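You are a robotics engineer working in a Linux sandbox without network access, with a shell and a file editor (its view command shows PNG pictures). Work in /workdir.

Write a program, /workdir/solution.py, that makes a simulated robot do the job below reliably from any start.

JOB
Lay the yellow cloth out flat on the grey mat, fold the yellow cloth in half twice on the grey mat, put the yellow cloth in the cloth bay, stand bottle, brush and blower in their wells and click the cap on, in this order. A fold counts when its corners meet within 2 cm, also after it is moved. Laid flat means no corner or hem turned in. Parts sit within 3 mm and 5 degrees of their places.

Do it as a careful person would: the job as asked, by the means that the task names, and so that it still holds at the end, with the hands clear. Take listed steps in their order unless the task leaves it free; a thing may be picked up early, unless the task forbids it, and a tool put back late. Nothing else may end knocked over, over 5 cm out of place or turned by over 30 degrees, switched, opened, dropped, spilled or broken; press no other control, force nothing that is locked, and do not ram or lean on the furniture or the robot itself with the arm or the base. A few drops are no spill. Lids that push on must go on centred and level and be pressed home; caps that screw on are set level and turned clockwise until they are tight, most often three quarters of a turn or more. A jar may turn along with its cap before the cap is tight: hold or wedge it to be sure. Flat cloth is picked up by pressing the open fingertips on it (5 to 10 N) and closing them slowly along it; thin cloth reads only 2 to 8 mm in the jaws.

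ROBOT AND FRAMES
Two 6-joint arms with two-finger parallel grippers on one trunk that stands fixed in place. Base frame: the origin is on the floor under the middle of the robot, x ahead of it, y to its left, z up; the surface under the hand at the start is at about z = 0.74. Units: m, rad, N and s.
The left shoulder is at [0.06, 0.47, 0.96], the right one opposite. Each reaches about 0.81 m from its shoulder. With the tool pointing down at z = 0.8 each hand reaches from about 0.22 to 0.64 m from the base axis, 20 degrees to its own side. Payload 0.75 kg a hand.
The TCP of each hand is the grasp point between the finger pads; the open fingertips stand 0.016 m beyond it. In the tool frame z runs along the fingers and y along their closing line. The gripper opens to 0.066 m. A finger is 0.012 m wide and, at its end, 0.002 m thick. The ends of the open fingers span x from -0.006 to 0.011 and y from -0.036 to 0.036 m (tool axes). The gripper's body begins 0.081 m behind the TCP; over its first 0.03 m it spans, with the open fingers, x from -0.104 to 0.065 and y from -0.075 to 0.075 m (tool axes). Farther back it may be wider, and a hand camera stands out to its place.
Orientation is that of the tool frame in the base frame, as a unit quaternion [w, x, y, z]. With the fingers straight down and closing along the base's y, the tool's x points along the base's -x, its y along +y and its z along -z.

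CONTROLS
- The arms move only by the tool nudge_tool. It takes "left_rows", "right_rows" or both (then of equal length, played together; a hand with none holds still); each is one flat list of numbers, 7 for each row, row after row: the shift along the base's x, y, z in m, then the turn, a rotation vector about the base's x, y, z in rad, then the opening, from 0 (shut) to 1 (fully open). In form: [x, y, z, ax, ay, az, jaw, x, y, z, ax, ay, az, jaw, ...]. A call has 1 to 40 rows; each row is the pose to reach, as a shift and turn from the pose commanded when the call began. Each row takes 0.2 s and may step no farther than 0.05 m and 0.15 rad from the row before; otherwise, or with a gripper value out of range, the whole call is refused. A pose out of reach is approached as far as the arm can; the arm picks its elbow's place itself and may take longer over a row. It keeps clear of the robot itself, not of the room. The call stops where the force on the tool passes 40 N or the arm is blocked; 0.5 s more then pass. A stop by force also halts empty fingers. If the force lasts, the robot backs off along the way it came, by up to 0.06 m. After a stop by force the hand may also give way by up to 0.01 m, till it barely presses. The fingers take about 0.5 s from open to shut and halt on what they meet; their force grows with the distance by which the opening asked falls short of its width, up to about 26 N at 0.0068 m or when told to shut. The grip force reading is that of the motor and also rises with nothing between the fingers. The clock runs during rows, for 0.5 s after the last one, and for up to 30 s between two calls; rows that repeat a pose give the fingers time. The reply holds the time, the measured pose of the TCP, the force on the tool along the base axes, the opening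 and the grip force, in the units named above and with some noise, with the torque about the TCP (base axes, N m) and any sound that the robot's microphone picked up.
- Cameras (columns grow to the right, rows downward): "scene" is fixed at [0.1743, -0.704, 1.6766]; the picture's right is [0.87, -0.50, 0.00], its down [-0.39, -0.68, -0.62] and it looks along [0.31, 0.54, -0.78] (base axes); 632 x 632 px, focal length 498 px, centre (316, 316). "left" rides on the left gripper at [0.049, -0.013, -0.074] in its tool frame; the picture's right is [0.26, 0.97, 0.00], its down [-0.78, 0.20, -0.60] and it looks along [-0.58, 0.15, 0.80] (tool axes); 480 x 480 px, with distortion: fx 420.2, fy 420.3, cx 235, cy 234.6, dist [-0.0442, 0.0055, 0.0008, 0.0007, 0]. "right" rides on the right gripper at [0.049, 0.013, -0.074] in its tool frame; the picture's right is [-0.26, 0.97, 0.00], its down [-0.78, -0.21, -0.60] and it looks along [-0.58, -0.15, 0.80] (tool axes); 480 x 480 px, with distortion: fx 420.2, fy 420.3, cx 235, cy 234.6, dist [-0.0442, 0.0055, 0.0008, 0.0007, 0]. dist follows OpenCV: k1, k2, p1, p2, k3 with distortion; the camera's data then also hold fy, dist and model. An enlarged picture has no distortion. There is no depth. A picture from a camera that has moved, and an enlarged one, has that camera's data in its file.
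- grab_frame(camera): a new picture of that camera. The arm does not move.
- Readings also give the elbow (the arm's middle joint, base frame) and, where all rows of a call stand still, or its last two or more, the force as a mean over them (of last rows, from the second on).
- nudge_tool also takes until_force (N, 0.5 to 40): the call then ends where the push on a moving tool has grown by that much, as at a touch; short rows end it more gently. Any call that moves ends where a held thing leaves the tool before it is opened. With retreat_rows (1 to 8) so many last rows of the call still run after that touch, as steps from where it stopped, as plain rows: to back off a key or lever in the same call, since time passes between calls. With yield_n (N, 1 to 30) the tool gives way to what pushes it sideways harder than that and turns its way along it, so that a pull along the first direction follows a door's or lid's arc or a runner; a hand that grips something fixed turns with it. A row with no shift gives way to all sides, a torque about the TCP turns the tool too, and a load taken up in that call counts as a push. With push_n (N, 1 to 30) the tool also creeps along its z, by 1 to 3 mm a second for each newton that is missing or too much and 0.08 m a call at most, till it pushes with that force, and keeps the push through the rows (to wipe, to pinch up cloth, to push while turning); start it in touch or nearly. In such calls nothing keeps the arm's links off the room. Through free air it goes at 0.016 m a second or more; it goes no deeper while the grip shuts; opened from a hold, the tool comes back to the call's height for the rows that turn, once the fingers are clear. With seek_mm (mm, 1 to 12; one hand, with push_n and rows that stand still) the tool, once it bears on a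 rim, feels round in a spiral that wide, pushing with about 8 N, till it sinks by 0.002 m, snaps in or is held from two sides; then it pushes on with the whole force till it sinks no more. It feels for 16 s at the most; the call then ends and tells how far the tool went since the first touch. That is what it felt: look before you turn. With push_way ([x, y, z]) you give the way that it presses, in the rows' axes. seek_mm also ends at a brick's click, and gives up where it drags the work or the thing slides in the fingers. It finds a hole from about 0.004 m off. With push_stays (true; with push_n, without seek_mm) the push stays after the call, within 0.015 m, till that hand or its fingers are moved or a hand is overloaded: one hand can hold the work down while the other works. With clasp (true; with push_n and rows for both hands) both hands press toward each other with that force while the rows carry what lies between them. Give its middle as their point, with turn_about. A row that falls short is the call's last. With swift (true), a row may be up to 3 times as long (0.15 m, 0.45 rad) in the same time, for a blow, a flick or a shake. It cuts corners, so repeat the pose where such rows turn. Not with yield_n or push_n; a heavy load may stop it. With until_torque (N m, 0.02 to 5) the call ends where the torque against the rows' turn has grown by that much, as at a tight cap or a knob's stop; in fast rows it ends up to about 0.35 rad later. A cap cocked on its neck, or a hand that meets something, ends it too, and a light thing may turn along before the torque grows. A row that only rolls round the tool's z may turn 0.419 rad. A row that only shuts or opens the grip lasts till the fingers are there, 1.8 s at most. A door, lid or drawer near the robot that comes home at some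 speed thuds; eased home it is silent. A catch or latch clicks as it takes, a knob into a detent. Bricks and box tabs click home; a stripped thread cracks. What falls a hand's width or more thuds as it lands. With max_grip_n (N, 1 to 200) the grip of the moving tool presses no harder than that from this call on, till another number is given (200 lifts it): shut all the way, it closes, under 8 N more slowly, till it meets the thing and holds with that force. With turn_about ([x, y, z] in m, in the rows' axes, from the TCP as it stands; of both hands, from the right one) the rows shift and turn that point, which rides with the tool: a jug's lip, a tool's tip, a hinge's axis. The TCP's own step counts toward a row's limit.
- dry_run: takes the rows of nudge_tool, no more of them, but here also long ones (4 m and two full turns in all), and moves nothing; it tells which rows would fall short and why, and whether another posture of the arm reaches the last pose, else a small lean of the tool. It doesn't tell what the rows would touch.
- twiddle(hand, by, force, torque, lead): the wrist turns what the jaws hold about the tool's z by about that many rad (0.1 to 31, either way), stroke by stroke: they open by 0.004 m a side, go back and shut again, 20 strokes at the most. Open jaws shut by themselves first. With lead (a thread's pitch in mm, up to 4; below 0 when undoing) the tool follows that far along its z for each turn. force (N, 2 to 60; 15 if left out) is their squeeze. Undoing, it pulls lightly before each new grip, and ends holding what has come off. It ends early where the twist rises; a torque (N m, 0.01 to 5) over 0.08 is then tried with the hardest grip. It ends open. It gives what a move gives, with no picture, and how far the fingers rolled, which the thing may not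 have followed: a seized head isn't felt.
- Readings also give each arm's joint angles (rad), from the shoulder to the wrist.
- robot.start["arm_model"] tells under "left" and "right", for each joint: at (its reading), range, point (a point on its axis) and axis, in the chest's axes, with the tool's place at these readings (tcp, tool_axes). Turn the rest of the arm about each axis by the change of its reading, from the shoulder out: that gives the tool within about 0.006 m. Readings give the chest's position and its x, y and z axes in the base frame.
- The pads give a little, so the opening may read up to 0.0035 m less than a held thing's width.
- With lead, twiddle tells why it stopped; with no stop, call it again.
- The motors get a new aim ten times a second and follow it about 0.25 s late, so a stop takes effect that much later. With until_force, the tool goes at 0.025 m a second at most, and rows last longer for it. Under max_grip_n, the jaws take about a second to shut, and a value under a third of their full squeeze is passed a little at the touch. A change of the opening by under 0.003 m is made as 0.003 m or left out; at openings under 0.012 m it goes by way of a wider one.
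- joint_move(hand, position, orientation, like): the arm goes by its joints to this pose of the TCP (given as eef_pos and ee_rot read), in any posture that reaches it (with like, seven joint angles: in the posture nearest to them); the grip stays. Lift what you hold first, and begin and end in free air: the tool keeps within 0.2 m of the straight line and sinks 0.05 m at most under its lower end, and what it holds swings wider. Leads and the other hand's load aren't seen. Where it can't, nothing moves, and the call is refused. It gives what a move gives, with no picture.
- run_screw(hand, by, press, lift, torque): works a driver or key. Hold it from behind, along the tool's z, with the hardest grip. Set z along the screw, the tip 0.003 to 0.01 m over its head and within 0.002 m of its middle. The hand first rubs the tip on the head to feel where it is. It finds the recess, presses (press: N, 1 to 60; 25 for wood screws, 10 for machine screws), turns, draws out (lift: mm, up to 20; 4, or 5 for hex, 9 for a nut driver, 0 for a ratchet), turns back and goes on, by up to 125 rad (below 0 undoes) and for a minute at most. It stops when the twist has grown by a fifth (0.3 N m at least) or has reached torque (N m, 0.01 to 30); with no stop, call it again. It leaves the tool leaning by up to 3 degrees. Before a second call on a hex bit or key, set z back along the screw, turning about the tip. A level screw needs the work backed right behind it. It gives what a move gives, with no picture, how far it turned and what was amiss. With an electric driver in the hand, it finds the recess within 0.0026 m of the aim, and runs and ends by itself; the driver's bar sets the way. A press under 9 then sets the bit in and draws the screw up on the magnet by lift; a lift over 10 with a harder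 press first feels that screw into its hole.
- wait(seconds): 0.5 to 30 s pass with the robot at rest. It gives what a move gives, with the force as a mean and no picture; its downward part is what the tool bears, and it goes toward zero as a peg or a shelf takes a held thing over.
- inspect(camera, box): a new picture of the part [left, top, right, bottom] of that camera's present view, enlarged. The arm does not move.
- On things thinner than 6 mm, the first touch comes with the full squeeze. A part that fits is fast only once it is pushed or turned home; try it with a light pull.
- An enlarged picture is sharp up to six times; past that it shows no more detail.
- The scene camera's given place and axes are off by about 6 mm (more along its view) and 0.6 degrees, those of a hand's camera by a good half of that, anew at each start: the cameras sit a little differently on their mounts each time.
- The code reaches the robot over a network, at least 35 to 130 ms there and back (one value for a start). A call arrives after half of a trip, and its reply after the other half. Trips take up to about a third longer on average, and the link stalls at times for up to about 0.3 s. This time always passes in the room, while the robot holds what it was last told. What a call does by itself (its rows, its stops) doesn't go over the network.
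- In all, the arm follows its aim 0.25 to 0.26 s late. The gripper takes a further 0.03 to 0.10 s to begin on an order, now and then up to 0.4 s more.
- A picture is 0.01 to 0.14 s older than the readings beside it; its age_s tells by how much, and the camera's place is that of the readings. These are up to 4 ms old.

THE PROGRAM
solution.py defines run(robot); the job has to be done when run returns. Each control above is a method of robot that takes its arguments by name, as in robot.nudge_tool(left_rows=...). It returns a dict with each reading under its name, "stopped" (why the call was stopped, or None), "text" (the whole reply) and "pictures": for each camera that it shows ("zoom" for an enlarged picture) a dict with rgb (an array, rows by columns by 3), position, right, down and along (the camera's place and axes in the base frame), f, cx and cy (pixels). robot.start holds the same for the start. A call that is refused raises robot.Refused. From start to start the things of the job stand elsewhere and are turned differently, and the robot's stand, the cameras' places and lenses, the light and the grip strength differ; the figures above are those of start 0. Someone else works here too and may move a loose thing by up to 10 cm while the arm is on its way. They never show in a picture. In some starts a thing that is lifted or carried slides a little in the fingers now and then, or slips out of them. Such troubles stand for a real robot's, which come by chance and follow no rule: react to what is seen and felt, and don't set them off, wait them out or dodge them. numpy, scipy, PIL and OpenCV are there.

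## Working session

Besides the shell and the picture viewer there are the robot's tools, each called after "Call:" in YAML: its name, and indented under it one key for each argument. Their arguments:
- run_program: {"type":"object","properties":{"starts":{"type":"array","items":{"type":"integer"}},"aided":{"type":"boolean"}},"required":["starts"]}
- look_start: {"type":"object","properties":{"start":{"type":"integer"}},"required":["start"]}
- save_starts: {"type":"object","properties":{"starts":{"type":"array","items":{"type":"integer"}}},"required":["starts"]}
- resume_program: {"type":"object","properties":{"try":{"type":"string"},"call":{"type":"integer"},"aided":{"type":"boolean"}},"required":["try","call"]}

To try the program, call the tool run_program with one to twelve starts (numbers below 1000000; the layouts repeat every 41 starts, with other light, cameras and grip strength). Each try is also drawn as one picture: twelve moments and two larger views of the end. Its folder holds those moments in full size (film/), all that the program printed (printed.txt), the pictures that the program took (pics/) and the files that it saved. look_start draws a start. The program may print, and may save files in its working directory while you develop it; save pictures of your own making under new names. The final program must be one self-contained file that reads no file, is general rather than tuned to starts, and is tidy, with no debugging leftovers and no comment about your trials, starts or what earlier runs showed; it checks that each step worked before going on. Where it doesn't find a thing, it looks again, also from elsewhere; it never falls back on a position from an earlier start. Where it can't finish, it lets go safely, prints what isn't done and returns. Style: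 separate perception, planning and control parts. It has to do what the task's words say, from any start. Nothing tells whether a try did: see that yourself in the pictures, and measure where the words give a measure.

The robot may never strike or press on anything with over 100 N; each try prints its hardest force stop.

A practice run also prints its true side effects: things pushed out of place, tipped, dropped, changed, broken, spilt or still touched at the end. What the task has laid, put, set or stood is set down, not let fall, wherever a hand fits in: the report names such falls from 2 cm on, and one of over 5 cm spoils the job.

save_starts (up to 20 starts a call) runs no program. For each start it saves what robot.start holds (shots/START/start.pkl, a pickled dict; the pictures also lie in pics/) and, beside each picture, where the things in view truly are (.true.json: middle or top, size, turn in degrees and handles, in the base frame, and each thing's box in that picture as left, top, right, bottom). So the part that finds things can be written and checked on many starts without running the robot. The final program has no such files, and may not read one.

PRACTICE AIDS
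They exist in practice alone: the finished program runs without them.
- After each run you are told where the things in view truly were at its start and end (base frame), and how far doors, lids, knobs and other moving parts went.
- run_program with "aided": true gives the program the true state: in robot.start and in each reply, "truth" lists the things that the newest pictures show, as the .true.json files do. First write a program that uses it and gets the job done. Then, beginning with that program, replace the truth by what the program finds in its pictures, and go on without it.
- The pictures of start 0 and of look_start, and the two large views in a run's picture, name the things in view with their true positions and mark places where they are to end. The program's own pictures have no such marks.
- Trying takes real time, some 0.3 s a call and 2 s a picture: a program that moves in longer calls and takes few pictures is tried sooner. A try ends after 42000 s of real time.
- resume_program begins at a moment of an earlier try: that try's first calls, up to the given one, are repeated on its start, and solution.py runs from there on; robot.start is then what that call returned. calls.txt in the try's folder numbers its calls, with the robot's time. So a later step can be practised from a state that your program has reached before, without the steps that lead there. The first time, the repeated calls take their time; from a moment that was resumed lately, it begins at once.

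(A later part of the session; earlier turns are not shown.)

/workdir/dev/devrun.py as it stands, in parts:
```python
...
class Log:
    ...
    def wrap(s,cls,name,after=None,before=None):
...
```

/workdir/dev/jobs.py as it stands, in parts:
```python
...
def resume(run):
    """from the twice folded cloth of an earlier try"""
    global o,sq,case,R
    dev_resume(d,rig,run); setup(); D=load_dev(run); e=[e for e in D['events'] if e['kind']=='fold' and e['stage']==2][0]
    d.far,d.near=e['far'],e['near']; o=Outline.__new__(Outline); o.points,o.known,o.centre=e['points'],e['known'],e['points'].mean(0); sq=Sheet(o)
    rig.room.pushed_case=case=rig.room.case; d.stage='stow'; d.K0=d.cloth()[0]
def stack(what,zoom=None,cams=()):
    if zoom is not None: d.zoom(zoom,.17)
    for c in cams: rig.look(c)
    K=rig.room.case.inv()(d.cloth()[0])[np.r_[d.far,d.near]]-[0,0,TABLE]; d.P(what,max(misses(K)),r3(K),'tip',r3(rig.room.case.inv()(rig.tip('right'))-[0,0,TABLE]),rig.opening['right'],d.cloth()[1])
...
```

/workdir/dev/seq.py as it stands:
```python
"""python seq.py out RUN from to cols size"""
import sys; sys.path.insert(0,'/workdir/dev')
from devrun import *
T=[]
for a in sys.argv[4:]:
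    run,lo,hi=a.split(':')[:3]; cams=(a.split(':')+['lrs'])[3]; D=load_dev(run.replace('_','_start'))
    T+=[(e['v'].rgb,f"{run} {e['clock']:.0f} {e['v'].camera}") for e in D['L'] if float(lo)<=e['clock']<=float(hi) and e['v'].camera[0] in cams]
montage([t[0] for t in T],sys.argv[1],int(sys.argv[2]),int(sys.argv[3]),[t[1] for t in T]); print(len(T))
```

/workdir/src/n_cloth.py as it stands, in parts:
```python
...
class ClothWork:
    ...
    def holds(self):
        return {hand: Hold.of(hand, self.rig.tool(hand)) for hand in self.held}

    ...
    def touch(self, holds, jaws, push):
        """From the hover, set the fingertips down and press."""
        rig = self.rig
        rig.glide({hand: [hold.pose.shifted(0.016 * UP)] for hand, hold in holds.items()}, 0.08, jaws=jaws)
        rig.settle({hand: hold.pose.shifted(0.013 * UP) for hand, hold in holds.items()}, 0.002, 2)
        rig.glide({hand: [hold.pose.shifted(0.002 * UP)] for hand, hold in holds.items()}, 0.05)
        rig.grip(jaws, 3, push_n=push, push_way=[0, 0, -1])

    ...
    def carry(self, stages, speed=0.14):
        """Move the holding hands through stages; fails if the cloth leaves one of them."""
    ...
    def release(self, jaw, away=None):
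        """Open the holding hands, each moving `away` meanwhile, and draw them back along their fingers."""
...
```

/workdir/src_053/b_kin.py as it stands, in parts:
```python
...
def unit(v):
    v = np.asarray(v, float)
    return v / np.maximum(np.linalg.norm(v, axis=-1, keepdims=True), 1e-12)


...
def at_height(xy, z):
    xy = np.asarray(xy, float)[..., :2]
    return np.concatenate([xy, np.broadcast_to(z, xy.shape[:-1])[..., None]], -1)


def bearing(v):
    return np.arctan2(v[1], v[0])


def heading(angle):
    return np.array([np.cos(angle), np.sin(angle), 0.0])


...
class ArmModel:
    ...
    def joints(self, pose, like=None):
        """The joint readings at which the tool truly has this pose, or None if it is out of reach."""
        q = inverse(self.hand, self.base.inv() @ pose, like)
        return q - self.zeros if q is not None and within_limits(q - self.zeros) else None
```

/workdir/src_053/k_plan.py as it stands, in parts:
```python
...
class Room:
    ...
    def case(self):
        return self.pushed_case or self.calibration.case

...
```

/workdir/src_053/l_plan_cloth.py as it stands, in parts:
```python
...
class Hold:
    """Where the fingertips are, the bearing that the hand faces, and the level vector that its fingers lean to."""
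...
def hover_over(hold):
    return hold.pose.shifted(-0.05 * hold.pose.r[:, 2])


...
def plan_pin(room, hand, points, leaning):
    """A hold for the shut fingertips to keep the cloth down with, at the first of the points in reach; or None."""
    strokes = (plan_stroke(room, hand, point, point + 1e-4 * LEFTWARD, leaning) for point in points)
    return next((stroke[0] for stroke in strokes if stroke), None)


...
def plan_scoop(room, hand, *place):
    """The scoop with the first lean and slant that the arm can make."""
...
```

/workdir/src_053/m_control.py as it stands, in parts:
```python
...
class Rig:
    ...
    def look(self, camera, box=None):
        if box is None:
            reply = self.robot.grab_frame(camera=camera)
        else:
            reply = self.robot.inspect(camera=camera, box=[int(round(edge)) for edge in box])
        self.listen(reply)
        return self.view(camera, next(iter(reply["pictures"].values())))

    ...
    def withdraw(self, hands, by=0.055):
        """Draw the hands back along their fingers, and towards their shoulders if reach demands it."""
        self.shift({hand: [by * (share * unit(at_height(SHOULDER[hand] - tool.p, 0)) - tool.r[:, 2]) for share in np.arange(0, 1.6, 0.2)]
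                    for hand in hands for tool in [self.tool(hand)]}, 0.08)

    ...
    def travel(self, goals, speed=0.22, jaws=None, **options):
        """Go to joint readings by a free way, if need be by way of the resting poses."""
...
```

View /tmp/a.png

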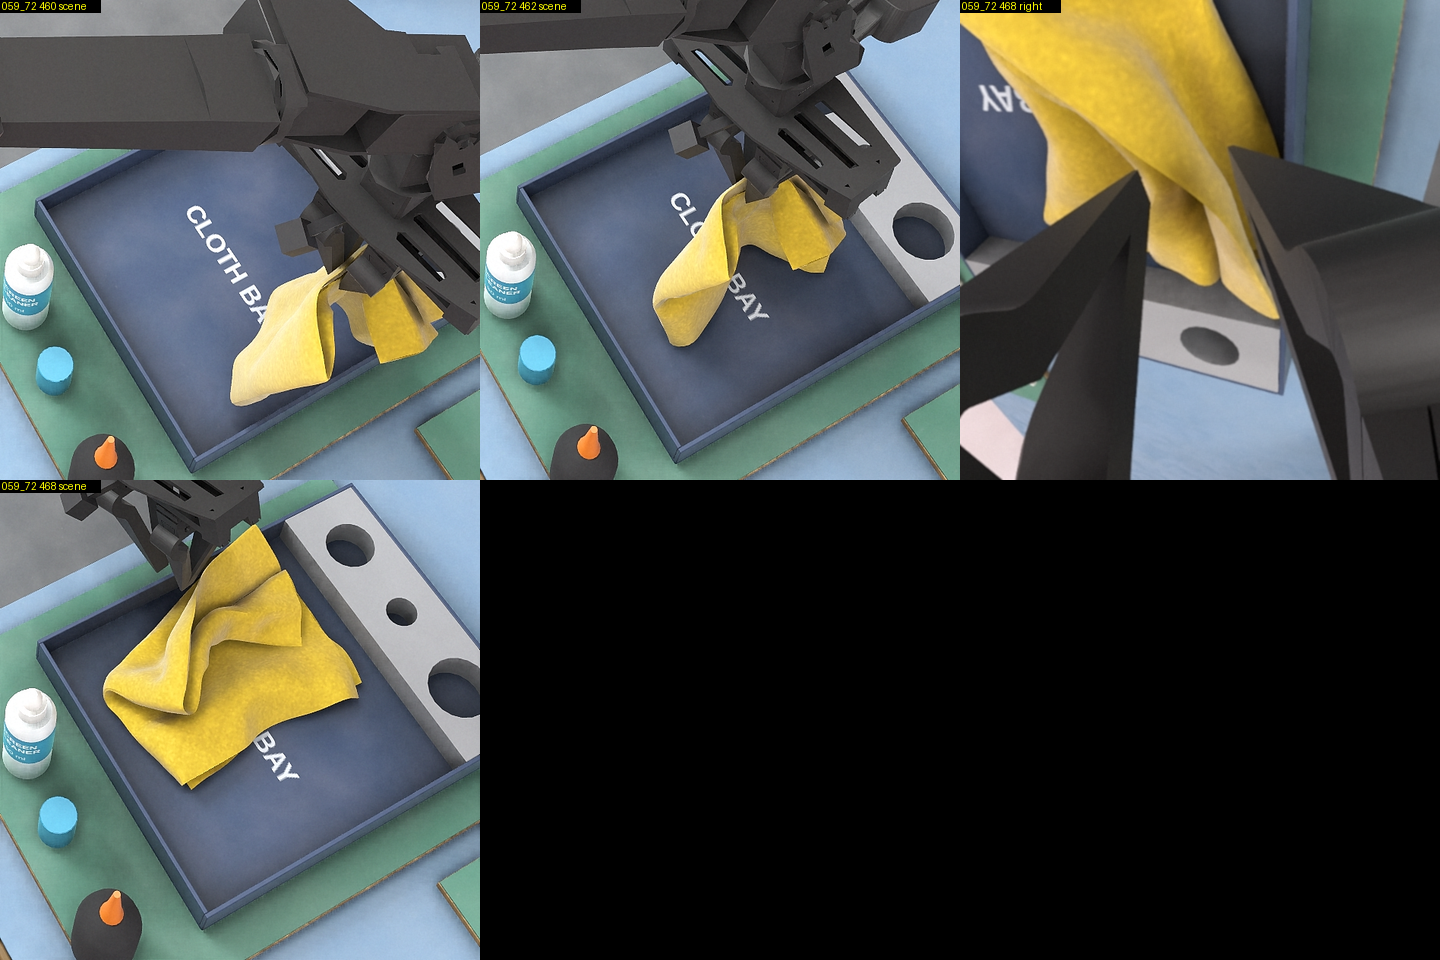

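```bash
cd /workdir; cat >> dev/jobs.py <<'E'
def apex_clamp(depth=.034,turn=.785,inset=0.):
    inward=np.cos(turn)*sq.ahead+np.sin(turn)*sq.across; edge=sq.corners[0]+inset*sq.across
    scoop=plan_scoop(rig.room,'right',edge,inward,np.cross(inward,UP),.048,depth)
    mid=(sq.corners[0]+sq.corners[1])/2
    pin=plan_pin(rig.room,'left',[mid+a*sq.across-b*sq.ahead for b in (0,.025,.05) for a in (.11,.13)],-.3*sq.across)
    rig.travel({'right':rig.arm('right').joints(scoop.hover),'left':rig.arm('left').joints(hover_over(pin))},hold=1,jaws={'right':scoop.opening/JAW_SPAN,'left':0.})
    rig.look('right'); w.touch({'left':pin},{'left':0.},5.); w.scoop('right',scoop,.001); rig.withdraw(['left'],.08); stack('clamped',sq.centre,('right',))
def apex_drag(way,speed=.08,stops=()):
    hold=w.holds()['right']; az=bearing(hold.lean)
    S=[{'right':Hold(case([x,y,CASE_TOP+z]),hold.facing+wrap(bearing(case.r[:,0])+a-az),lean*heading(bearing(case.r[:,0])+a))} for x,y,z,a,lean in way]
    for a,b in zip((0,)+stops,stops+(len(S),)):
        w.carry(S[a:b],speed); stack('at %d'%b,at_height(rig.tip('right'),.76)+[.02,.06,0],('right',))
    back=-unit(w.holds()['right'].lean); w.release(.35,{'right':.006*back+.004*UP}); rig.look('right'); stack('END',case([0,0,TABLE]))
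E
cat > queue/72_a.py <<'E'
resume('053_start72'); apex_clamp()
apex_drag([(.02,.31,-.015,1.3,.8),(.055,.23,-.005,1.7,.8),(.055,.14,.012,1.6,.75),(.05,.06,.012,1.5,.7),(.01,0.,.008,1.,.6),(-.058,-.058,-.012,.8,.4)],stops=(3,4,5))
E
```

```text
(no output)
```

Call:
resume_program:
  try: "053_start72"
  call: 278
  aided: true

```text
start 72: the program ran to its end; ended at 469 s after 33 calls; force stops 0; side effects: none; picture: runs/060_start72/film.png
truly, at the start (base frame, m): yellow cloth middle [0.53, 0.106, 0.759], its own corners [[0.414, 0.142, 0.749], [0.47, 0.065, 0.741], [0.617, 0.018, 0.744], [0.533, 0.207, 0.744]], 22% lying open; cloth bay top [0.473, -0.52, 0.752], turned -90.0 degrees; screen cleaner bottle middle [0.308, -0.429, 0.799], turned -64.0 degrees; red vent brush middle [0.333, -0.691, 0.75], turned -29.0 degrees; black dust blower middle [0.314, -0.6, 0.798], turned -56.0 degrees; blue spray cap middle [0.324, -0.526, 0.762], turned -151.0 degrees; cleaning board middle [0.467, -0.52, 0.744], turned -90.0 degrees; blue cleaning case middle [0.502, -0.52, 0.762], turned -90.0 degrees; leaflet middle [0.759, -0.146, 0.873], turned -82.0 degrees
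truly, at the end (base frame, m): yellow cloth middle [0.464, -0.536, 0.756], its own corners [[0.546, -0.469, 0.755], [0.544, -0.463, 0.756], [0.54, -0.468, 0.765], [0.543, -0.467, 0.76]], 25% lying open; grey mat top [0.485, -0.17, 0.74], turned -90.0 degrees; cloth bay top [0.473, -0.52, 0.752], turned -90.0 degrees; screen cleaner bottle middle [0.331, -0.475, 0.799], turned -65.0 degrees; red vent brush middle [0.333, -0.691, 0.75], turned -29.0 degrees; black dust blower middle [0.314, -0.6, 0.798], turned -56.0 degrees; blue spray cap middle [0.324, -0.526, 0.762], turned -151.0 degrees; cleaning board middle [0.467, -0.52, 0.744], turned -90.0 degrees; blue cleaning case middle [0.502, -0.52, 0.762], turned -90.0 degrees; white lead plug middle [0.596, -0.693, 0.752], turned 0.0 degrees; grey lead plug middle [0.583, -0.753, 0.752], turned -2.0 degrees; blue lead plug middle [0.553, -0.808, 0.752], turned -4.0 degrees; white lead middle [0.69, -0.693, 0.751]; leaflet middle [0.759, -0.146, 0.873], turned -82.0 degrees; lead board middle [0.69, -0.748, 0.744], turned -90.0 degrees; grey lead middle [0.69, -0.753, 0.751]
/workdir/queue/72_a.py 05:40:37
[452] clamped 15 [[102, 517, 3], [104, 511, 3], [96, 507, 13], [96, 519, 9]] tip [-23, 387, 14] 0.0036 0.24
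[457] at 3 15 [[66, 310, 3], [71, 307, 3], [68, 299, 13], [60, 308, 8]] tip [54, 140, 44] 0.0036 0.24
[461] at 4 13 [[70, 228, 2], [75, 224, 3], [71, 219, 12], [65, 226, 8]] tip [50, 60, 52] 0.0032 0.22
[463] at 5 15 [[77, 148, 2], [82, 143, 6], [75, 145, 17], [76, 144, 8]] tip [10, 0, 40] 0.0032 0.23
[466] at 6 13 [[71, 56, 16], [73, 50, 15], [67, 52, 26], [70, 52, 20]] tip [-58, -58, 27] 0.0032 0.24
[469] END 12 [[71, 57, 16], [73, 51, 15], [67, 52, 25], [70, 53, 20]] tip [-68, -80, 79] 0.0233 0.25
real 335
```

```bash
cd /workdir/dev; python seq.py /tmp/a.png 5 380 060_72:430:600:lrs
```

```text
14
```

View /tmp/a.png

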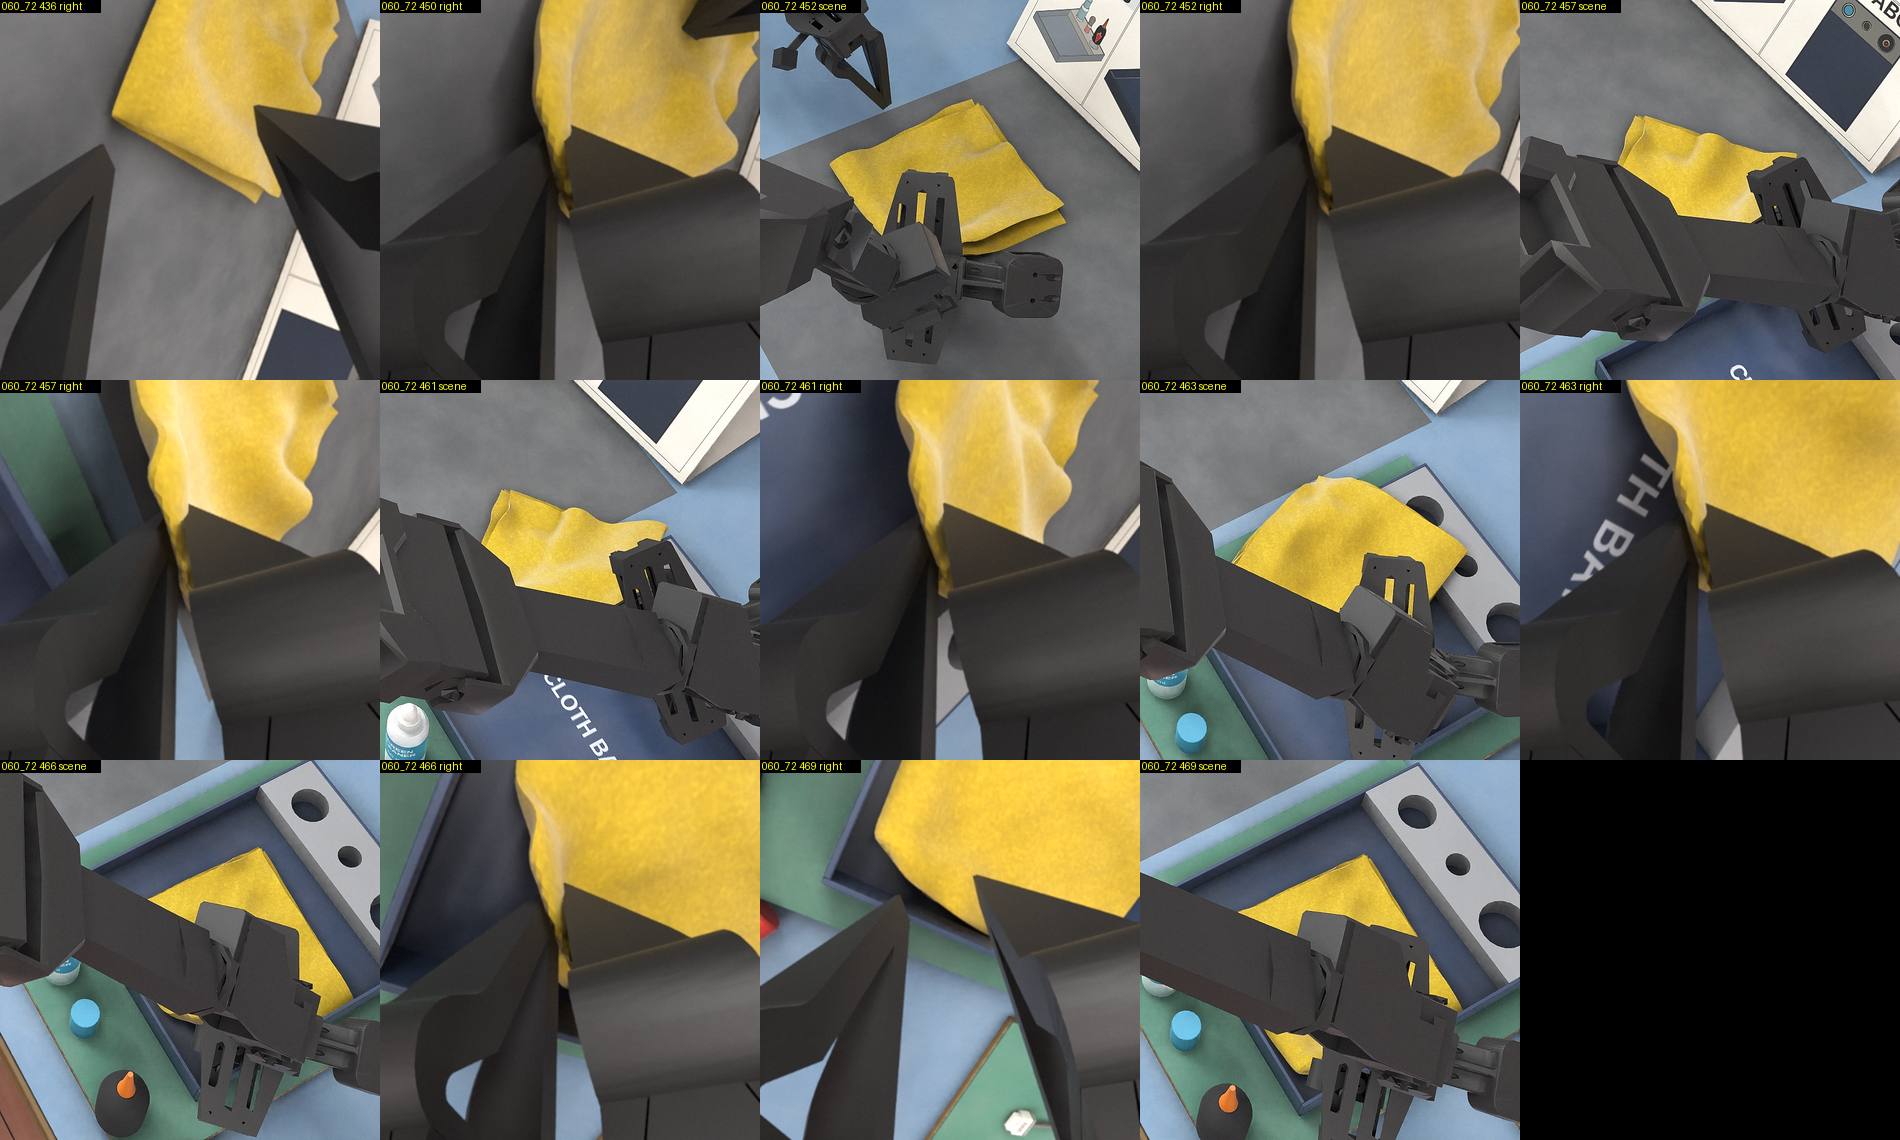

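```bash
cd /workdir; cat src/d_cloth.py; cat src/k_plan.py
```

```text
# ======================================================================================================
# Perception: the leaflet and the cloth
# ======================================================================================================
def ground_grid(corner, shape, cell, z):
    return at_height(np.asarray(corner) + cell * np.stack(np.indices(shape), -1), z)


def top_view(view, ground, arms):
    """The colours that a picture has at these points, and where it shows them unhidden by the robot."""
    pixels = view.project(ground)
    clear = view.shows(ground, 2) & (sample(robot_mask(view, arms).astype(np.float32), pixels) < 0.01)
    return sample(view.colours(), pixels), clear


def is_yellow(colours):
    red, blue = colours[..., 0], colours[..., 1]
    return (blue < -0.36) & (red > -0.08) & (red < 0.45)


def side_offset(view, corner, way, outward):
    """How far outside of a far corner the cloth's side runs, if any of it shows between the fingers; or None."""
    along, out = np.meshgrid(np.arange(-0.03, 0.02, 0.001), np.arange(-0.03, 0.03, 0.001))
    ground = at_height(corner + along[..., None] * way + out[..., None] * outward, TABLE + 0.005)
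    cloth = ndimage.binary_opening(is_yellow(sample(view.colours(), view.project(ground))) & view.shows(ground, 2))
    return np.percentile(np.where(cloth, out, -1).max(0)[cloth.any(0)], 80) if cloth.sum() > 30 else None


def find_leaflet(views, calibration):
    """The frame at the middle of the leaflet's foot, with x into the leaflet; None if it is not seen."""
    cell, corner, shape = 0.005, np.array([-0.05, -0.6]), (120, 240)
    ground = calibration.mat(ground_grid(corner, shape, cell, TABLE))
    white, seen = np.zeros(shape, np.float32), np.zeros(shape, np.float32)
    for view in views:
        colours, clear = top_view(view, ground, calibration.arm)
        table = table_colour(colours[clear])
        if table is not None:
            red, blue, light = (colours - table).transpose(2, 0, 1)
            white += clear & (red > 0.1) & (blue < -0.1) & (blue > -0.6) & (light > 0.05)
            seen += clear
    white /= np.maximum(seen, 1)
    local = ground_grid(-cell * np.array([20, 52]), (41, 105), cell, 0.0)
    best = (0.25, None)
    for yaw in np.radians(np.arange(-24, 25, 1.0)):
        x, y = (local @ rot_z(yaw))[..., :2].transpose(2, 0, 1)
        pattern = np.where((x > -0.02) & (x < 0.015) & (np.abs(y) < LEAFLET_HALF + 0.03), -1.0, 0.0)
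        pattern[(x > 0) & (x < 0.015) & (np.abs(y) < LEAFLET_HALF)] = 1
        scores = cv2.matchTemplate(white, pattern.astype(np.float32), cv2.TM_CCORR) / (pattern > 0).sum()
        if scores.max() > best[0]:
            index = np.array(np.unravel_index(scores.argmax(), scores.shape))
            best = (scores.max(), calibration.mat @ Pose(at_height(corner + cell * (index + [20, 52]), 0.0), rot_z(yaw)))
    return best[1]


class Tip:
    """A point where the cloth's outline turns sharply; `angles` are taken over 12, 30 and 70 mm of the outline."""

    def __init__(self, index, point, out, angles):
        self.index, self.point, self.out, self.angles = index, point, out, angles
        near, middle, far = np.degrees(angles)
        self.square = near < 125 and abs(middle - 90) < 22 and far > 65
        sharp = np.clip((150 - near) / 45, 0.1, 1)
        self.score = sharp * np.clip((135 - middle) / 35, 0.05, 1) * np.clip((150 - far) / 50, 0.2, 1)
        self.depth = np.interp(middle, [50, 80], [0.014, 0.018])  # how far in it is pinched, and with what opening
        self.opening = np.clip(2 * self.depth * np.tan(min(angles[1], 2.0) / 2) + 0.016, 0.028, 0.046)


class Outline:
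    """The cloth's outline on a level plane: what is yellow in every picture that shows it."""
    CELL, CORNER, SHAPE = 0.002, np.array([0.17, -0.75]), (360, 720)

    def __init__(self, views, calibration, z=TABLE + 0.002, detail=None):
        """With `detail`, only the surroundings of that point are traced, on a finer grid."""
        if detail is not None:
            self.CELL, self.CORNER, self.SHAPE = 0.0005, detail[:2] - 0.04, (160, 160)
        ground = ground_grid(self.CORNER, self.SHAPE, self.CELL, z)
        on_table = calibration.mat.inv()(ground)[..., 0] > -MAT_HALF - 0.022
        seen, cloth, vivid = np.zeros(self.SHAPE, bool), on_table, np.zeros(self.SHAPE, bool)
        for view in views:
            colours, clear = top_view(view, ground, calibration.arm)
            yellow = is_yellow(colours)
            seen, cloth, vivid = seen | clear, cloth & (yellow | ~clear), vivid | (clear & yellow & (colours[..., 1] < -0.7))
        labels, count = ndimage.label(ndimage.binary_closing(cloth & seen))
        sizes = ndimage.sum(vivid, labels, np.arange(1, count + 1))
        self.found = count > 0 and sizes.max() > 25
        if not self.found:
            return
        self.mask = ndimage.binary_fill_holes(labels == sizes.argmax() + 1)
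        self.area = self.mask.sum() * self.CELL ** 2
        self.centre = ground[self.mask].mean(0)
        contours = cv2.findContours(self.mask.astype(np.uint8), cv2.RETR_EXTERNAL, cv2.CHAIN_APPROX_NONE)[0]
        cells = max(contours, key=len)[:, 0, ::-1]
        rim = ndimage.gaussian_filter1d(cells.astype(float), 0.8, axis=0, mode="wrap")
        lengths = np.r_[0, np.cumsum(norm(np.diff(np.vstack([rim, rim[:1]]), axis=0)))]
        rim = resample(np.vstack([rim, rim[:1]]), np.interp(np.arange(0, lengths[-1], 1.0), lengths, np.arange(len(lengths))))
        self.known = ~ndimage.binary_dilation(~seen, iterations=3)[tuple(np.round(rim).astype(int).T)]
        self.points = at_height(self.CORNER + self.CELL * rim, TABLE)
        self.angles = [self.inner_angles(reach) for reach in (0.012, 0.03, 0.07)]
        self.tips = self.find_tips()

    def inner_angles(self, reach):
        steps = int(round(reach / self.CELL))
        back, on = (unit(np.roll(self.points, s, 0) - self.points) for s in (steps, -steps))
        return np.arctan2(np.cross(on, back)[:, 2], (on * back).sum(1)) % (2 * np.pi), back, on

    def tip_at(self, index):
        _, back, on = self.angles[1]
        return Tip(index, self.points[index], -unit(back[index] + on[index]), [angles[0][index] for angles in self.angles])

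    def find_tips(self):
        near, middle, _ = (angles[0] for angles in self.angles)
        turn = near + 0.5 * middle
        clear = ndimage.minimum_filter1d(self.known, 7, mode="wrap")
        peaks = (turn == ndimage.minimum_filter1d(turn, 17, mode="wrap")) & (near < 2.55) & (middle < 2.6) & clear
        return [self.tip_at(index) for index in np.flatnonzero(peaks)]

    def tip_near(self, point):
        """The best tip near a point, or else the nearest place on the outline."""
        near = [tip for tip in self.tips if norm(tip.point - at_height(point, TABLE)) < 0.04]
        return max(near, key=lambda tip: tip.score) if near else self.tip_at(norm(self.points - point).argmin())

    def tip_towards(self, way):
        return self.tip_near(self.points[(self.points @ way).argmax()])

    def gaps(self):
        """The middle of each stretch of the outline that no picture showed, the longest first."""
        labels, count = ndimage.label(~self.known)
        stretches = sorted((self.points[labels == k + 1] for k in range(count)), key=len, reverse=True)
        return [stretch.mean(0) for stretch in stretches if len(stretch) > 4]

    def offset(self, point, outward, reach=0.02):
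        """How far outside of a point the outline runs, over `reach` to each side of it; None if it is not seen there."""
        offsets = (self.points[self.known] - point if self.found else np.zeros((0, 3))) @ np.column_stack([outward, np.cross(UP, outward)])
        near = (np.abs(offsets) < [0.028, reach]).all(1)
        return np.median(offsets[near, 0]) if near.sum() > 0.5 * reach / self.CELL else None

    def corner(self, guess, a, b):
        """Where the edges that face the directions a and b meet, near a guess; None if they are not seen there."""
        offsets = [self.offset(guess - 0.03 * other, outward) for outward, other in ((a, b), (b, a))]
        return None if None in offsets else guess + offsets[0] * a + offsets[1] * b

    def bluntness(self, corner):
        """The sharpest angle near a corner; None if it is not all seen. A turned-in corner leaves two blunt ones."""
        near = norm(self.points - corner) < 0.024 if self.found else np.zeros(0, bool)
        return self.inner_angles(0.005)[0][near].min() if near.sum() > 20 and self.known[near].all() else None

    def overlap(self, earlier):
        """The share of what is seen of this outline that runs along an earlier one."""
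        if not self.found:
            return 0.0
        return np.mean(norm(self.points[self.known, None] - earlier.points).min(1) < 0.008) if self.known.any() else 1.0

    def between(self, a, b):
        """The outline from tip a to tip b, counter-clockwise."""
        return np.roll(self.points, -a.index, 0)[:(b.index - a.index) % len(self.points) + 1]


class Sheet:
    """Four straight edges fitted to an outline. Corners: near right, far right, far left, near left."""

    def __init__(self, outline):
        points = outline.points[outline.known]
        box = at_height(cv2.boxPoints(cv2.minAreaRect(points[:, :2].astype(np.float32))), TABLE)
        corners = box[np.argsort([bearing(corner - box.mean(0)) for corner in box])]
        for _ in range(3):
            starts, ways = corners, unit(np.roll(corners, -1, 0) - corners)
            offsets = np.einsum("nkj,kj->nk", points[:, None] - starts, np.cross(ways, UP))
            owner, lines = np.abs(offsets).argmin(1), []
            for k in range(4):
                side = points[owner == k] if (owner == k).sum() > 5 else np.roll(corners, -k, 0)[:2]
                vx, vy, x, y = cv2.fitLine((side[:, :2] * 1000).astype(np.float32), cv2.DIST_HUBER, 1.5, 0.01, 0.001)[:, 0]
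                lines.append(np.cross([x / 1000, y / 1000, 1], [vx, vy, 0]))
            meetings = np.cross(np.roll(lines, 1, 0), lines)
            if np.abs(meetings[:, 2]).min() > 0.5:
                corners = at_height(meetings[:, :2] / meetings[:, 2:], TABLE)
        self.corners, self.centre = corners, corners.mean(0)
        self.sides = norm(np.roll(corners, -1, 0) - corners)  # right, far, left, near
        self.across = unit(corners[2] + corners[3] - corners[0] - corners[1])
        self.ahead = np.cross(self.across, UP)
        self.ragged = np.abs(offsets).min(1).max()  # the outline's largest departure from the edges
        self.blunt = np.array([norm(points - corner).min() for corner in corners])  # what each corner lacks

    def excess(self, deep, wide):
        """How far the outline is from that of evenly folded cloth of this size."""
        return max(np.abs(self.sides - [deep, wide, deep, wide]).max(), 1.4 * self.ragged)


class Square:
    """What the whole cloth would cover, laid along as much of the outline as it can be; it may be a little skew.

    Corners: near right, far right, far left, near left. The rim has 16 places from each corner on."""

    def __init__(self, outline, trusted=np.zeros(3)):
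        """The edge that faces the direction `trusted` is preferred."""
        points, middles = outline.points[outline.known] - outline.centre, np.arange(-0.08, 0.08, 0.001)

        def two_edges(angle):
            along = points @ heading(angle) - middles[:, None]
            beyond = np.abs(along) - CLOTH_SIDE / 2 + 0.002
            scores = (np.exp(-(beyond / 0.005) ** 2) * (1 + 0.3 * np.sign(along) * (heading(angle) @ trusted))
                      - np.clip(beyond / 0.008 - 1, 0, 1)).sum(1)
            return scores.max(), angle, middles[scores.argmax()]
        yaw = max(np.radians(np.arange(-45, 45, 1.5)), key=lambda angle: two_edges(angle)[0] + two_edges(angle + np.pi / 2)[0])
        scores, angles, offsets = np.transpose([max(two_edges(yaw + quarter + more) for more in np.radians(np.arange(-5, 5.1, 0.25)))
                                                for quarter in (0, np.pi / 2)])
        self.support = scores.sum() * outline.CELL / (4 * CLOTH_SIDE)  # the share of its rim that the outline follows
        signs = np.array([[-1, -1], [1, -1], [1, 1], [-1, 1]])
        self.corners = outline.centre + at_height((offsets + CLOTH_SIDE / 2 * signs) @ np.linalg.inv([heading(a)[:2] for a in angles]).T, 0)
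        self.corners[:, 2] = TABLE
        self.pose = Pose(self.corners.mean(0), rot_z(angles.mean() - np.pi / 4))
        self.skew = angles[1] - angles[0] - np.pi / 2  # above zero, the near right and far left corners are too far apart
        self.rim = np.linspace(self.corners, np.roll(self.corners, -1, 0), 16, endpoint=False).transpose(1, 0, 2).reshape(-1, 3)
        self.lack = norm(self.rim[:, None] - outline.points).min(1)  # how far each place on the rim is from the cloth

    def faults(self, allowed):
        """The corners, and the worst place of each edge between them, where cloth is lacking."""
        edges = [first + 3 + self.lack[first + 3:first + 14].argmax() for first in (0, 16, 32, 48)]
        return ([place for place in (0, 16, 32, 48) if self.lack[place] > allowed + 0.001]
                + [place for place in edges if self.lack[place] > allowed and 3 < place % 16 < 13])

    def outward(self, place):
        corner = 16 * (place // 16)
        return unit((self.rim[place] if place == corner else self.rim[corner + 8]) - self.pose.p)
# ======================================================================================================
# Planning: the room and paths through it
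# ======================================================================================================
ARM_GAP = 0.03
LEAST_WRIST_BEND = 0.3  # nearer to straight, the wrist would have to spin
LEVEL = np.zeros(3)
AHEAD, LEFTWARD = heading(0), heading(np.pi / 2)


def finger_points(opening):
    """Points on the edges of both fingers, in the tool frame."""
    tip = np.array([[-0.001, 0, 0.0155], [0.010, 0, 0.0155], [0.010, 0.003, 0.0155], [-0.001, 0.003, 0.0155]])
    root = np.array([[-0.022, 0.005, -0.046], [0.022, 0.005, -0.046], [0.022, 0.027, -0.046], [-0.022, 0.027, -0.046]])
    edges = np.linspace(tip, root, 7)
    points = np.vstack([edges.reshape(-1, 3), (edges[:, 2] + edges[:, 3]) / 2]) + [0, opening / 2, 0]
    return np.vstack([points, points * [1, -1, 1]])


class Room:
    """What the arms must keep clear of: the table, the platform, the case, the leaflet and the loose parts."""

    def __init__(self, calibration):
        self.calibration = calibration
        self.parts, self.bay_filled = {}, False
        self.pushed_case = None  # the case's frame, once it has been touched
        self.leaflet, self.leaflet_half = calibration.mat @ Pose([MAT_HALF - 0.075, 0, 0], np.eye(3)), 0.36

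    @property
    def case(self):
        return self.pushed_case or self.calibration.case

    def on_table(self, point):
        """Whether a point is over the part of the table that the job's things can be on."""
        x, y, _ = self.calibration.case.inv()(point)
        before_leaflet = self.leaflet.inv()(point)[0] < 0 or abs(self.leaflet.inv()(point)[1]) > self.leaflet_half
        return bool(-0.225 < x < 0.32 and -0.36 < y < 0.8 and before_leaflet)

    def distance(self, points, skip=()):
        """How far points are from all but the table."""
        in_case, (x, y, z) = self.case.inv()(points), self.leaflet.inv()(points).T
        before = (z - TABLE) * np.sin(LEAFLET_LEAN) - x * np.cos(LEAFLET_LEAN)
        gaps = [np.maximum(before, np.maximum(z - LEAFLET_TOP, np.abs(y) - self.leaflet_half))]
        if "case" not in skip:
            to_wall = BAY_HALF - np.abs(in_case[:, :2]).max(1)
            outside = np.minimum(box_distance(in_case, CASE_BOX, CASE_TOP), box_distance(in_case, BOARD_BOX, BOARD_TOP))
            gaps.append(np.where((to_wall > 0) & (not self.bay_filled), np.hypot(to_wall, np.maximum(z - CASE_TOP, 0)), outside))
        gaps += [part.distance(points) for name, part in self.parts.items() if name not in skip]
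        return np.min(gaps, 0)

    def clearance(self, hand, q, opening=JAW_SPAN, skip=(), load=None):
        """The arm's least gap to the room; its fingers may touch the table. `load`: balls in the tool frame."""
        arm = self.calibration.arm[hand]
        tool = arm.tool(q)
        centres, radii = (column[FINGER_BALLS:-10] for column in robot_balls(arm, q))
        gaps = [np.minimum(self.distance(centres, skip), centres[:, 2] - TABLE) - radii,
                box_distance(centres, (-1, PLATFORM_FRONT - 0.03, -1, 1), PLATFORM_TOP) - radii,
                self.distance(tool(finger_points(opening)), skip)]
        if load is not None:
            gaps.append(self.distance(tool(load[:, :3]), skip) - load[:, 3])
        return min(gap.min() for gap in gaps)

    def arms_apart(self, joints):
        (a, a_radii), (b, b_radii) = (robot_balls(self.calibration.arm[hand], joints[hand]) for hand in HANDS)
        return (norm(a[:, None] - b[None]) - a_radii[:, None] - b_radii[None]).min()

    def admits(self, hand, pose, opening, margin=0.01, joints=None, **options):
        """The joint readings for a pose that is well within reach and clear, also of the other arm's `joints`."""
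        arm = self.calibration.arm[hand]
        q = arm.joints(pose)
        farther = pose.shifted(0.016 * unit(at_height(pose.p - SHOULDER[hand], 0)))
        if q is None or q[4] < LEAST_WRIST_BEND or arm.joints(farther) is None:
            return None
        if joints is not None and self.arms_apart({**joints, hand: q}) < ARM_GAP:
            return None
        return q if self.clearance(hand, q, opening, **options) >= margin else None


def straight_path(arm, q, poses, counts=None):
    """Joint readings that take the tool from q along straight lines through the poses, or None."""
    path, last = [q], arm.tool(q)
    for k, pose in enumerate(poses):
        count = counts[k] if counts else steps_between(last, pose)
        for t in np.arange(1, count + 1) / count:
            q = arm.joints(last.towards(pose, t), path[-1])
            if q is None or np.abs(q - path[-1]).max() > 0.6:
                return None
            path.append(q)
        last = pose


def steps_between(a, b):
    shift, turn = a.gap(b)
    return int(max(shift / 0.015, turn / 0.06)) + 1


def joint_path(q, goal):
    return np.linspace(q, goal, int(np.abs(goal - q).max() / 0.04) + 2)


def stretch_paths(paths):
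    """Resample the hands' paths to one length."""
    count = max(len(path) for path in paths.values())
    return {hand: resample(path, np.linspace(0, len(path) - 1, count)) for hand, path in paths.items()}


def resample(path, places):
    return np.column_stack([np.interp(places, np.arange(len(path)), column) for column in np.transpose(path)])


def free_paths(room, hand, q, goal, opening, load=None):
    """Paths from q to the goal's joints that keep clear of the room, the shortest first."""
    arm = room.calibration.arm[hand]
    ends = [room.clearance(hand, end, opening, load=load) for end in (q, goal)]
    low = min(arm.tool(end).p[2] for end in (q, goal))
    for height in (0.0, 0.87, 0.93, 1.0, 1.07, 1.14):
        legs = []
        for end in (q, goal):
            pose = arm.tool(end)
            inward = unit(at_height(SHOULDER[hand] - pose.p, 0)) * max(0, height - pose.p[2])
            options = (straight_path(arm, end, [Pose(at_height(pose.p + share * inward, max(pose.p[2], height)), pose.r)])
                       for share in (0, 0.3, 0.7))
            legs.append(next((leg for leg in options if leg is not None), None))
        if legs[0] is None or legs[1] is None:
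            continue
        across = joint_path(legs[0][-1], legs[1][-1])
        tight = [(legs[0], min(ends[0], 0.02) - 0.004), (across, min(*ends, 0.035) - 0.003),
                 (legs[1], min(ends[1], 0.02) - 0.004)]
        if (all(room.clearance(hand, step, opening, load=load) >= margin for leg, margin in tight for step in leg)
                and all(arm.tool(step).p[2] >= max(min(low, 0.9) - 0.01, 0.83) for step in across)):
            yield np.vstack([legs[0], across[1:], legs[1][-2::-1]])


def looking_pose(hand, target, turn, distance):
    """The tool pose with this turn whose camera has the target in the free middle of its picture."""
    mount = CAMERA_MOUNT[hand]
    sight = turn @ mount.r @ unit([-0.03 * SIDE[hand], -0.14, 1])
    return Pose(target - distance * sight - turn @ mount.p, turn)


def plan_view(room, hand, target, distance, joints=None, swing=0.0, tilt=-0.3, roll=0.0, load=None):
    """Joint readings from which the hand's camera sees the target, as nearly as asked as the arm can; or None."""
    options = sorted(((abs(more) + 0.6 * abs(turn) + 5 * nearer, more, turn, nearer) for nearer in (0, 0.06, 0.12)
                      for more in (0, -0.15, 0.15, 0.3, 0.45, 0.6, 0.8, 1.0) for turn in (0, 0.4, -0.4, 0.9, -0.9)))
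    for _, more, turn, nearer in options:
        facing = bearing(target - SHOULDER[hand]) + swing + turn
        pose = looking_pose(hand, target, tool_turn(facing, tilt + more, roll), max(distance - nearer, 0.17))
        q = room.admits(hand, pose, JAW_SPAN, 0.035, joints, load=load)
        if q is not None and pose.p[2] > TABLE + 0.06:
            return q
    return None


def resting_joints(room, hand):
    return room.calibration.arm[hand].joints(Pose([0.36, -0.42 * SIDE[hand], 1.07], tool_turn(0.0)))
```

```bash
cd /workdir; cat src/l_plan_parts.py; sed -n 1,273p src/o_parts.py | grep -n "clear_the_way" ; awk '/def clear_the_way/,/^$/' src/o_parts.py; cat dev/t_reach.py | cut -c1-220
```

```text
# ======================================================================================================
# Planning: moving the parts
# ======================================================================================================
# How far from its foot a part is gripped: from straight over its top, and from the side.
GRIP_HEIGHTS = {"bottle": (0.034, 0.042), "brush": (0.03, 0.036), "blower": (0.03, 0.03), "cap": (0.008, 0.015)}
# How far over its seat a part meets the rim of its well, and the cap the bottle's collar.
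RIM_HEIGHTS = {"bottle": 0.024, "brush": 0.024, "blower": 0.024, "cap": 0.012}
LIFT = 0.038  # from where a part is let down
CARRY = 0.072  # how high it travels: clear of the case even if it slides down in the fingers
SPINS = np.arange(0, 2 * np.pi, np.pi / 12)


class Grip:
    """The right hand's fingers on both sides of a part. They point to its foot, but for `pitch` from the direction `side`."""

    def __init__(self, part, side, pitch, flip=1):
        along, across = -np.cos(pitch) * part.axis - np.sin(pitch) * side, flip * np.cross(part.axis, side)
        turn = np.column_stack([np.cross(across, along), across, along])
        self.part, self.side, self.pitch, self.flip = part, side, pitch, flip
        self.opening = 2 * part.radius + 0.016
        point = part.pose([0, 0, GRIP_HEIGHTS[part.name][pitch > 0]])
        room_below = point[2] - part.bottom - 0.0015 - np.abs(turn[2, :2]) @ [0.0055, self.opening / 2]
        self.depth = min(0.018, room_below / -along[2]) if pitch > 0 else 0.0  # of the fingertips beyond the part's axis
        self.pose = Pose(point + self.depth * along - turn @ TIP, turn)
        self.reach = 0.055 if pitch > 0 else part.length - GRIP_HEIGHTS[part.name][0] + 0.015  # from where it is approached

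    def backed(self, pose):
        return pose.shifted(-self.reach * pose.r[:, 2])

    def on(self, part):
        """The same grip on the part as it is now seen."""
        return Grip(part, unit(self.side - (self.side @ part.axis) * part.axis), self.pitch, self.flip)

    def cost(self, room, pose, joints):
        """How awkward it is to take hold or to let go with the tool there; None if it cannot be done."""
        skip = (self.part.name,)
        q = room.admits("right", pose, self.opening, 0.002, joints, skip=skip)
        if q is None or any(room.admits("right", other, self.opening, 0.003, joints, skip=skip) is None
                            for other in (self.backed(pose), pose.towards(self.backed(pose), 0.5), pose.shifted(CARRY * UP))):
            return None
        tight = max(0, 1 - room.clearance("right", q, self.opening, skip) / 0.012)
        return 2 * tight + 0.15 * abs(q[3]) + 0.1 * abs(q[5]) + 2 * max(0, abs(q[5]) - 2.3, abs(q[3]) - 2.0) + 2 * max(0, 0.6 - q[4])


def grips_on(part, attitude, pitch):
    """The grips with which a part can be brought to stand ("up") or to lie ("down"); `pitch` is for one that stands."""
    if part.upright:
        return [Grip(part, heading(spin), pitch, flip) for spin in SPINS for flip in ((1, -1) if pitch else (1,))]
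    if part.lying:
        sides = [rot_exp(roll * part.axis) @ unit(UP - part.axis[2] * part.axis) for roll in (0, 0.15, -0.15, 0.3, -0.3)]
        pitches = (0.8, 0.65, 0.95) if attitude == "up" else (1.57, 1.3, 1.85, 2.1)
        return [grip for how in product(sides, pitches, (1, -1)) for grip in [Grip(part, *how)] if grip.depth > 0.005]
    return [Grip(part, heading(spin), 2.35, flip) for spin in SPINS[::2] for flip in (1, -1)] if attitude == "down" else []


def aligned(tool, held, place):
    """The tool's pose, turned as little as can be, that brings a part held at `held` (tool frame) to a place."""
    now = tool @ held
    swing = np.cross(now.r[:, 2], place.axis)
    turn = rot_exp(unit(swing) * np.arctan2(norm(swing), now.r[:, 2] @ place.axis)) @ now.r
    return Pose(place.pose.p, turn) @ held.inv()


def plan_move(room, joints, part, places, pitch=0.0):
    """The best grip, and the place (the first that will do) with the tool's pose there; or None."""
    grips = grips_on(part, "up" if places[0].upright else "down", pitch) if places else []
    grips = [(cost + abs(grip.pitch - grips[0].pitch) + 4 * abs(grip.pose.r[2, 1]), grip)
             for grip in grips for cost in [grip.cost(room, grip.pose, joints)] if cost is not None]
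    for place in places:
        options = []
        for cost, grip in sorted(grips, key=lambda option: option[0])[:6 if pitch else 1 if part.upright else 3]:
            for side in map(heading, SPINS) if place.upright else [UP]:
                turn = Grip(place, side, grip.pitch, grip.flip).pose.r
                pose = Pose(place.pose.p - turn @ grip.pose.inv()(part.pose.p), turn)
                more = grip.cost(room, pose, joints)
                if more is not None:
                    options.append((cost + more + 0.1 * grip.pose.gap(pose)[1], grip, place, pose))
        if options:
            return min(options, key=lambda option: option[0])[1:]
    return plan_move(room, joints, part, places, 0.3) if part.upright and not pitch else None


def in_the_way(room, part):
    """Whether a part is where the cloth, or a hand that holds it, has to go."""
    points = part.pose(part.hull())
    margin = 0.08 if points[:, 2].max() > TABLE + 0.05 else 0.015
    return bool(box_distance(room.calibration.mat.inv()(points), (-MAT_HALF, MAT_HALF) * 2, 1.0).min() < margin
                or box_distance(room.case.inv()(points), (-0.1, 0.16, -0.1, 0.2), 1.0).min() < 0)


def parking_places(room, part, sights, yaws=(None,)):
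    """Bare places beside the case for a part to stand at, or to lie at with these bearings; the best first."""
    case, options = room.case, []
    spots = [(-0.143, y) for y in np.arange(-0.105, 0.05, 0.015)] if yaws == (None,) else []
    for x, y in spots + list(product(np.arange(-0.16, 0.0, 0.025), (-0.175, -0.2, -0.225))):
        for yaw in yaws:
            place = Part.resting(part.name, case, case([x, y, 0]), yaw)
            points = place.pose(place.hull())
            gap = min([other.distance(points).min() for other in room.parts.values() if other.name != part.name] + [0.05])
            on_board = place.bottom > TABLE + 0.004
            ground = at_height(np.vstack([points, circle(*place.middle[:2], 0.025, 0, 12)[:0 if on_board else 12]]), place.bottom)
            if (gap > 0.02 and not in_the_way(room, place) and is_bare(sights, ground)
                    and (on_board or box_distance(case.inv()(points), BOARD_BOX, 1.0).min() > 0.008)):
                options.append((0.3 * norm(place.middle - part.middle) - 3 * gap + max(0, x + 0.11) + 2 * max(0, 0.3 - place.middle[0]), place))
    return [place for _, place in sorted(options, key=lambda option: option[0])]


def seat_of(room, name):
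    """The part as it sits when the job is done."""
    x, y, _ = WELLS["bottle" if name == "cap" else name]
    return Part(name, Pose(room.case([x, y, BAY_FLOOR + (CAP_SEAT if name == "cap" else 0)]), np.eye(3)))
186:    def clear_the_way(self):
    def clear_the_way(self):
        for name in PROFILES:
            for _ in range(5):
                try:
                    if not in_the_way(self.room, self.room.parts.get(name) or self.search(name)):
                        break
                    part = self.examine(name)
                    if in_the_way(self.room, part):
                        self.park(part)
                except Failed as trouble:
                    print("clearing the way:", trouble)

import sys,time,traceback; sys.path.insert(0,'/workdir/dev')
from mock import *
BAYS=[(.473,-.47),(.423,-.42),(.423,-.52),(.473,-.52),(.473,-.42),(.473,-.37)]
LEAF=[(.26,0,0),(.17,.01,6),(.2,.11,-19),(.185,-.1,15)]
def setup(bay,leaf):
    m=Mock(0); rig=m.rig=Rig(m); cal=rig.calibration=Calibration([bay[0]+.012,bay[1]+.35,0],[*bay,0]); room=rig.room=Room(cal); room.pushed_case=cal.case
    room.leaflet,room.leaflet_half=cal.mat@Pose([leaf[0],leaf[1],0],rot_z(np.radians(leaf[2]))),LEAFLET_HALF+.02
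    w=ClothWork(rig); w.beyond=-.007; w.wider=-.014; w.high=.014; w.taut=.002; w.low=.035; w.skim=.001
    return m,rig,room,w
def rect(c,a,b,yaw=0): return c+np.array([[-a,-b,0],[a,-b,0],[a,b,0],[-a,b,0]])/2@rot_z(yaw).T
def attempt(name,f,m,w):
    t,c=m.t,time.process_time()
    try: f(); r='%s %.0f/%.1f'%(name,m.t-t,time.process_time()-c)
    except Failed as e:
        r='**%s: %s @%s**'%(name,e,[x.name for x in traceback.extract_tb(sys.exc_info()[2])[-3:]]); w.held={}; m.held={}; m.q={h:resting_joints(w.room,h) for h in HANDS}; w.rig.read(m.reply())
    return r
if __name__=='__main__':
  for bay in [BAYS[int(k)] for k in sys.argv[1]]:
    for leaf in [LEAF[int(k)] for k in sys.argv[2]]:
        m,rig,room,w=setup(bay,leaf); out=[]; S=CLOTH_SIDE
        def put(P): m.poly=P; w.middle=P.mean(0); return w.outline()
        o=put(rect(cloth_place(room,-1)-.02*AHEAD,S,S,.05)); q=Square(o)
        w.turned=False; out.append(attempt('flip',lambda:w.spread_once(o,q),m,w)); out.append(np.round(w.worn[0][:2],3) if w.worn else None)
        o=put(rect(w.middle+.01*AHEAD,S,S,.02)); q=Square(o); out.append(attempt('lay',lambda:w.spread_once(o,q),m,w))
        o=put(rect(cloth_place(room,-1)-.02*AHEAD,S,S,.05)); q=Square(o); q.lack[::16]=.03
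        out.append(attempt('draw+',lambda:w.draw(o,q,draw_goal(room,q,1,.04)),m,w))
        o=put(rect(cloth_place(room,1),S,S)); q=Square(o); q.lack[::16]=.03
        miss=''
        for sk in (.03,-.03): q.skew=sk; out.append(attempt('un',lambda:w.unskew(o,q,2*sk),m,w))
        rl=w.release; w.release=lambda *a:(out.append([np.round(h.lean[:2],2) for h in w.holds().values()]),rl(*a)); out.append(attempt('f1',lambda:w.fold_first(o),m,w)); w.release=rl
        o=put(rect(strip_place(room)+.07*LEFTWARD,S,STRIP_WIDTH)); out.append(attempt('f2',lambda:w.fold_second(o),m,w)); out.append({k:w.v.get(k) for k in ('back','share')})
        o=put(rect(strip_place(room)+.07*LEFTWARD+.078*AHEAD,.155,STRIP_WIDTH)); out.append(attempt('st',lambda:w.stow(o),m,w))
        o=put(rect(room.case.p,.155,STRIP_WIDTH)); out.append(attempt('back',lambda:w.take_back(o),m,w))
        print(bay,leaf,np.round([cloth_place(room,-1)[0],cloth_place(room,1)[0],strip_place(room)[0]],3),*out,flush=True)
```

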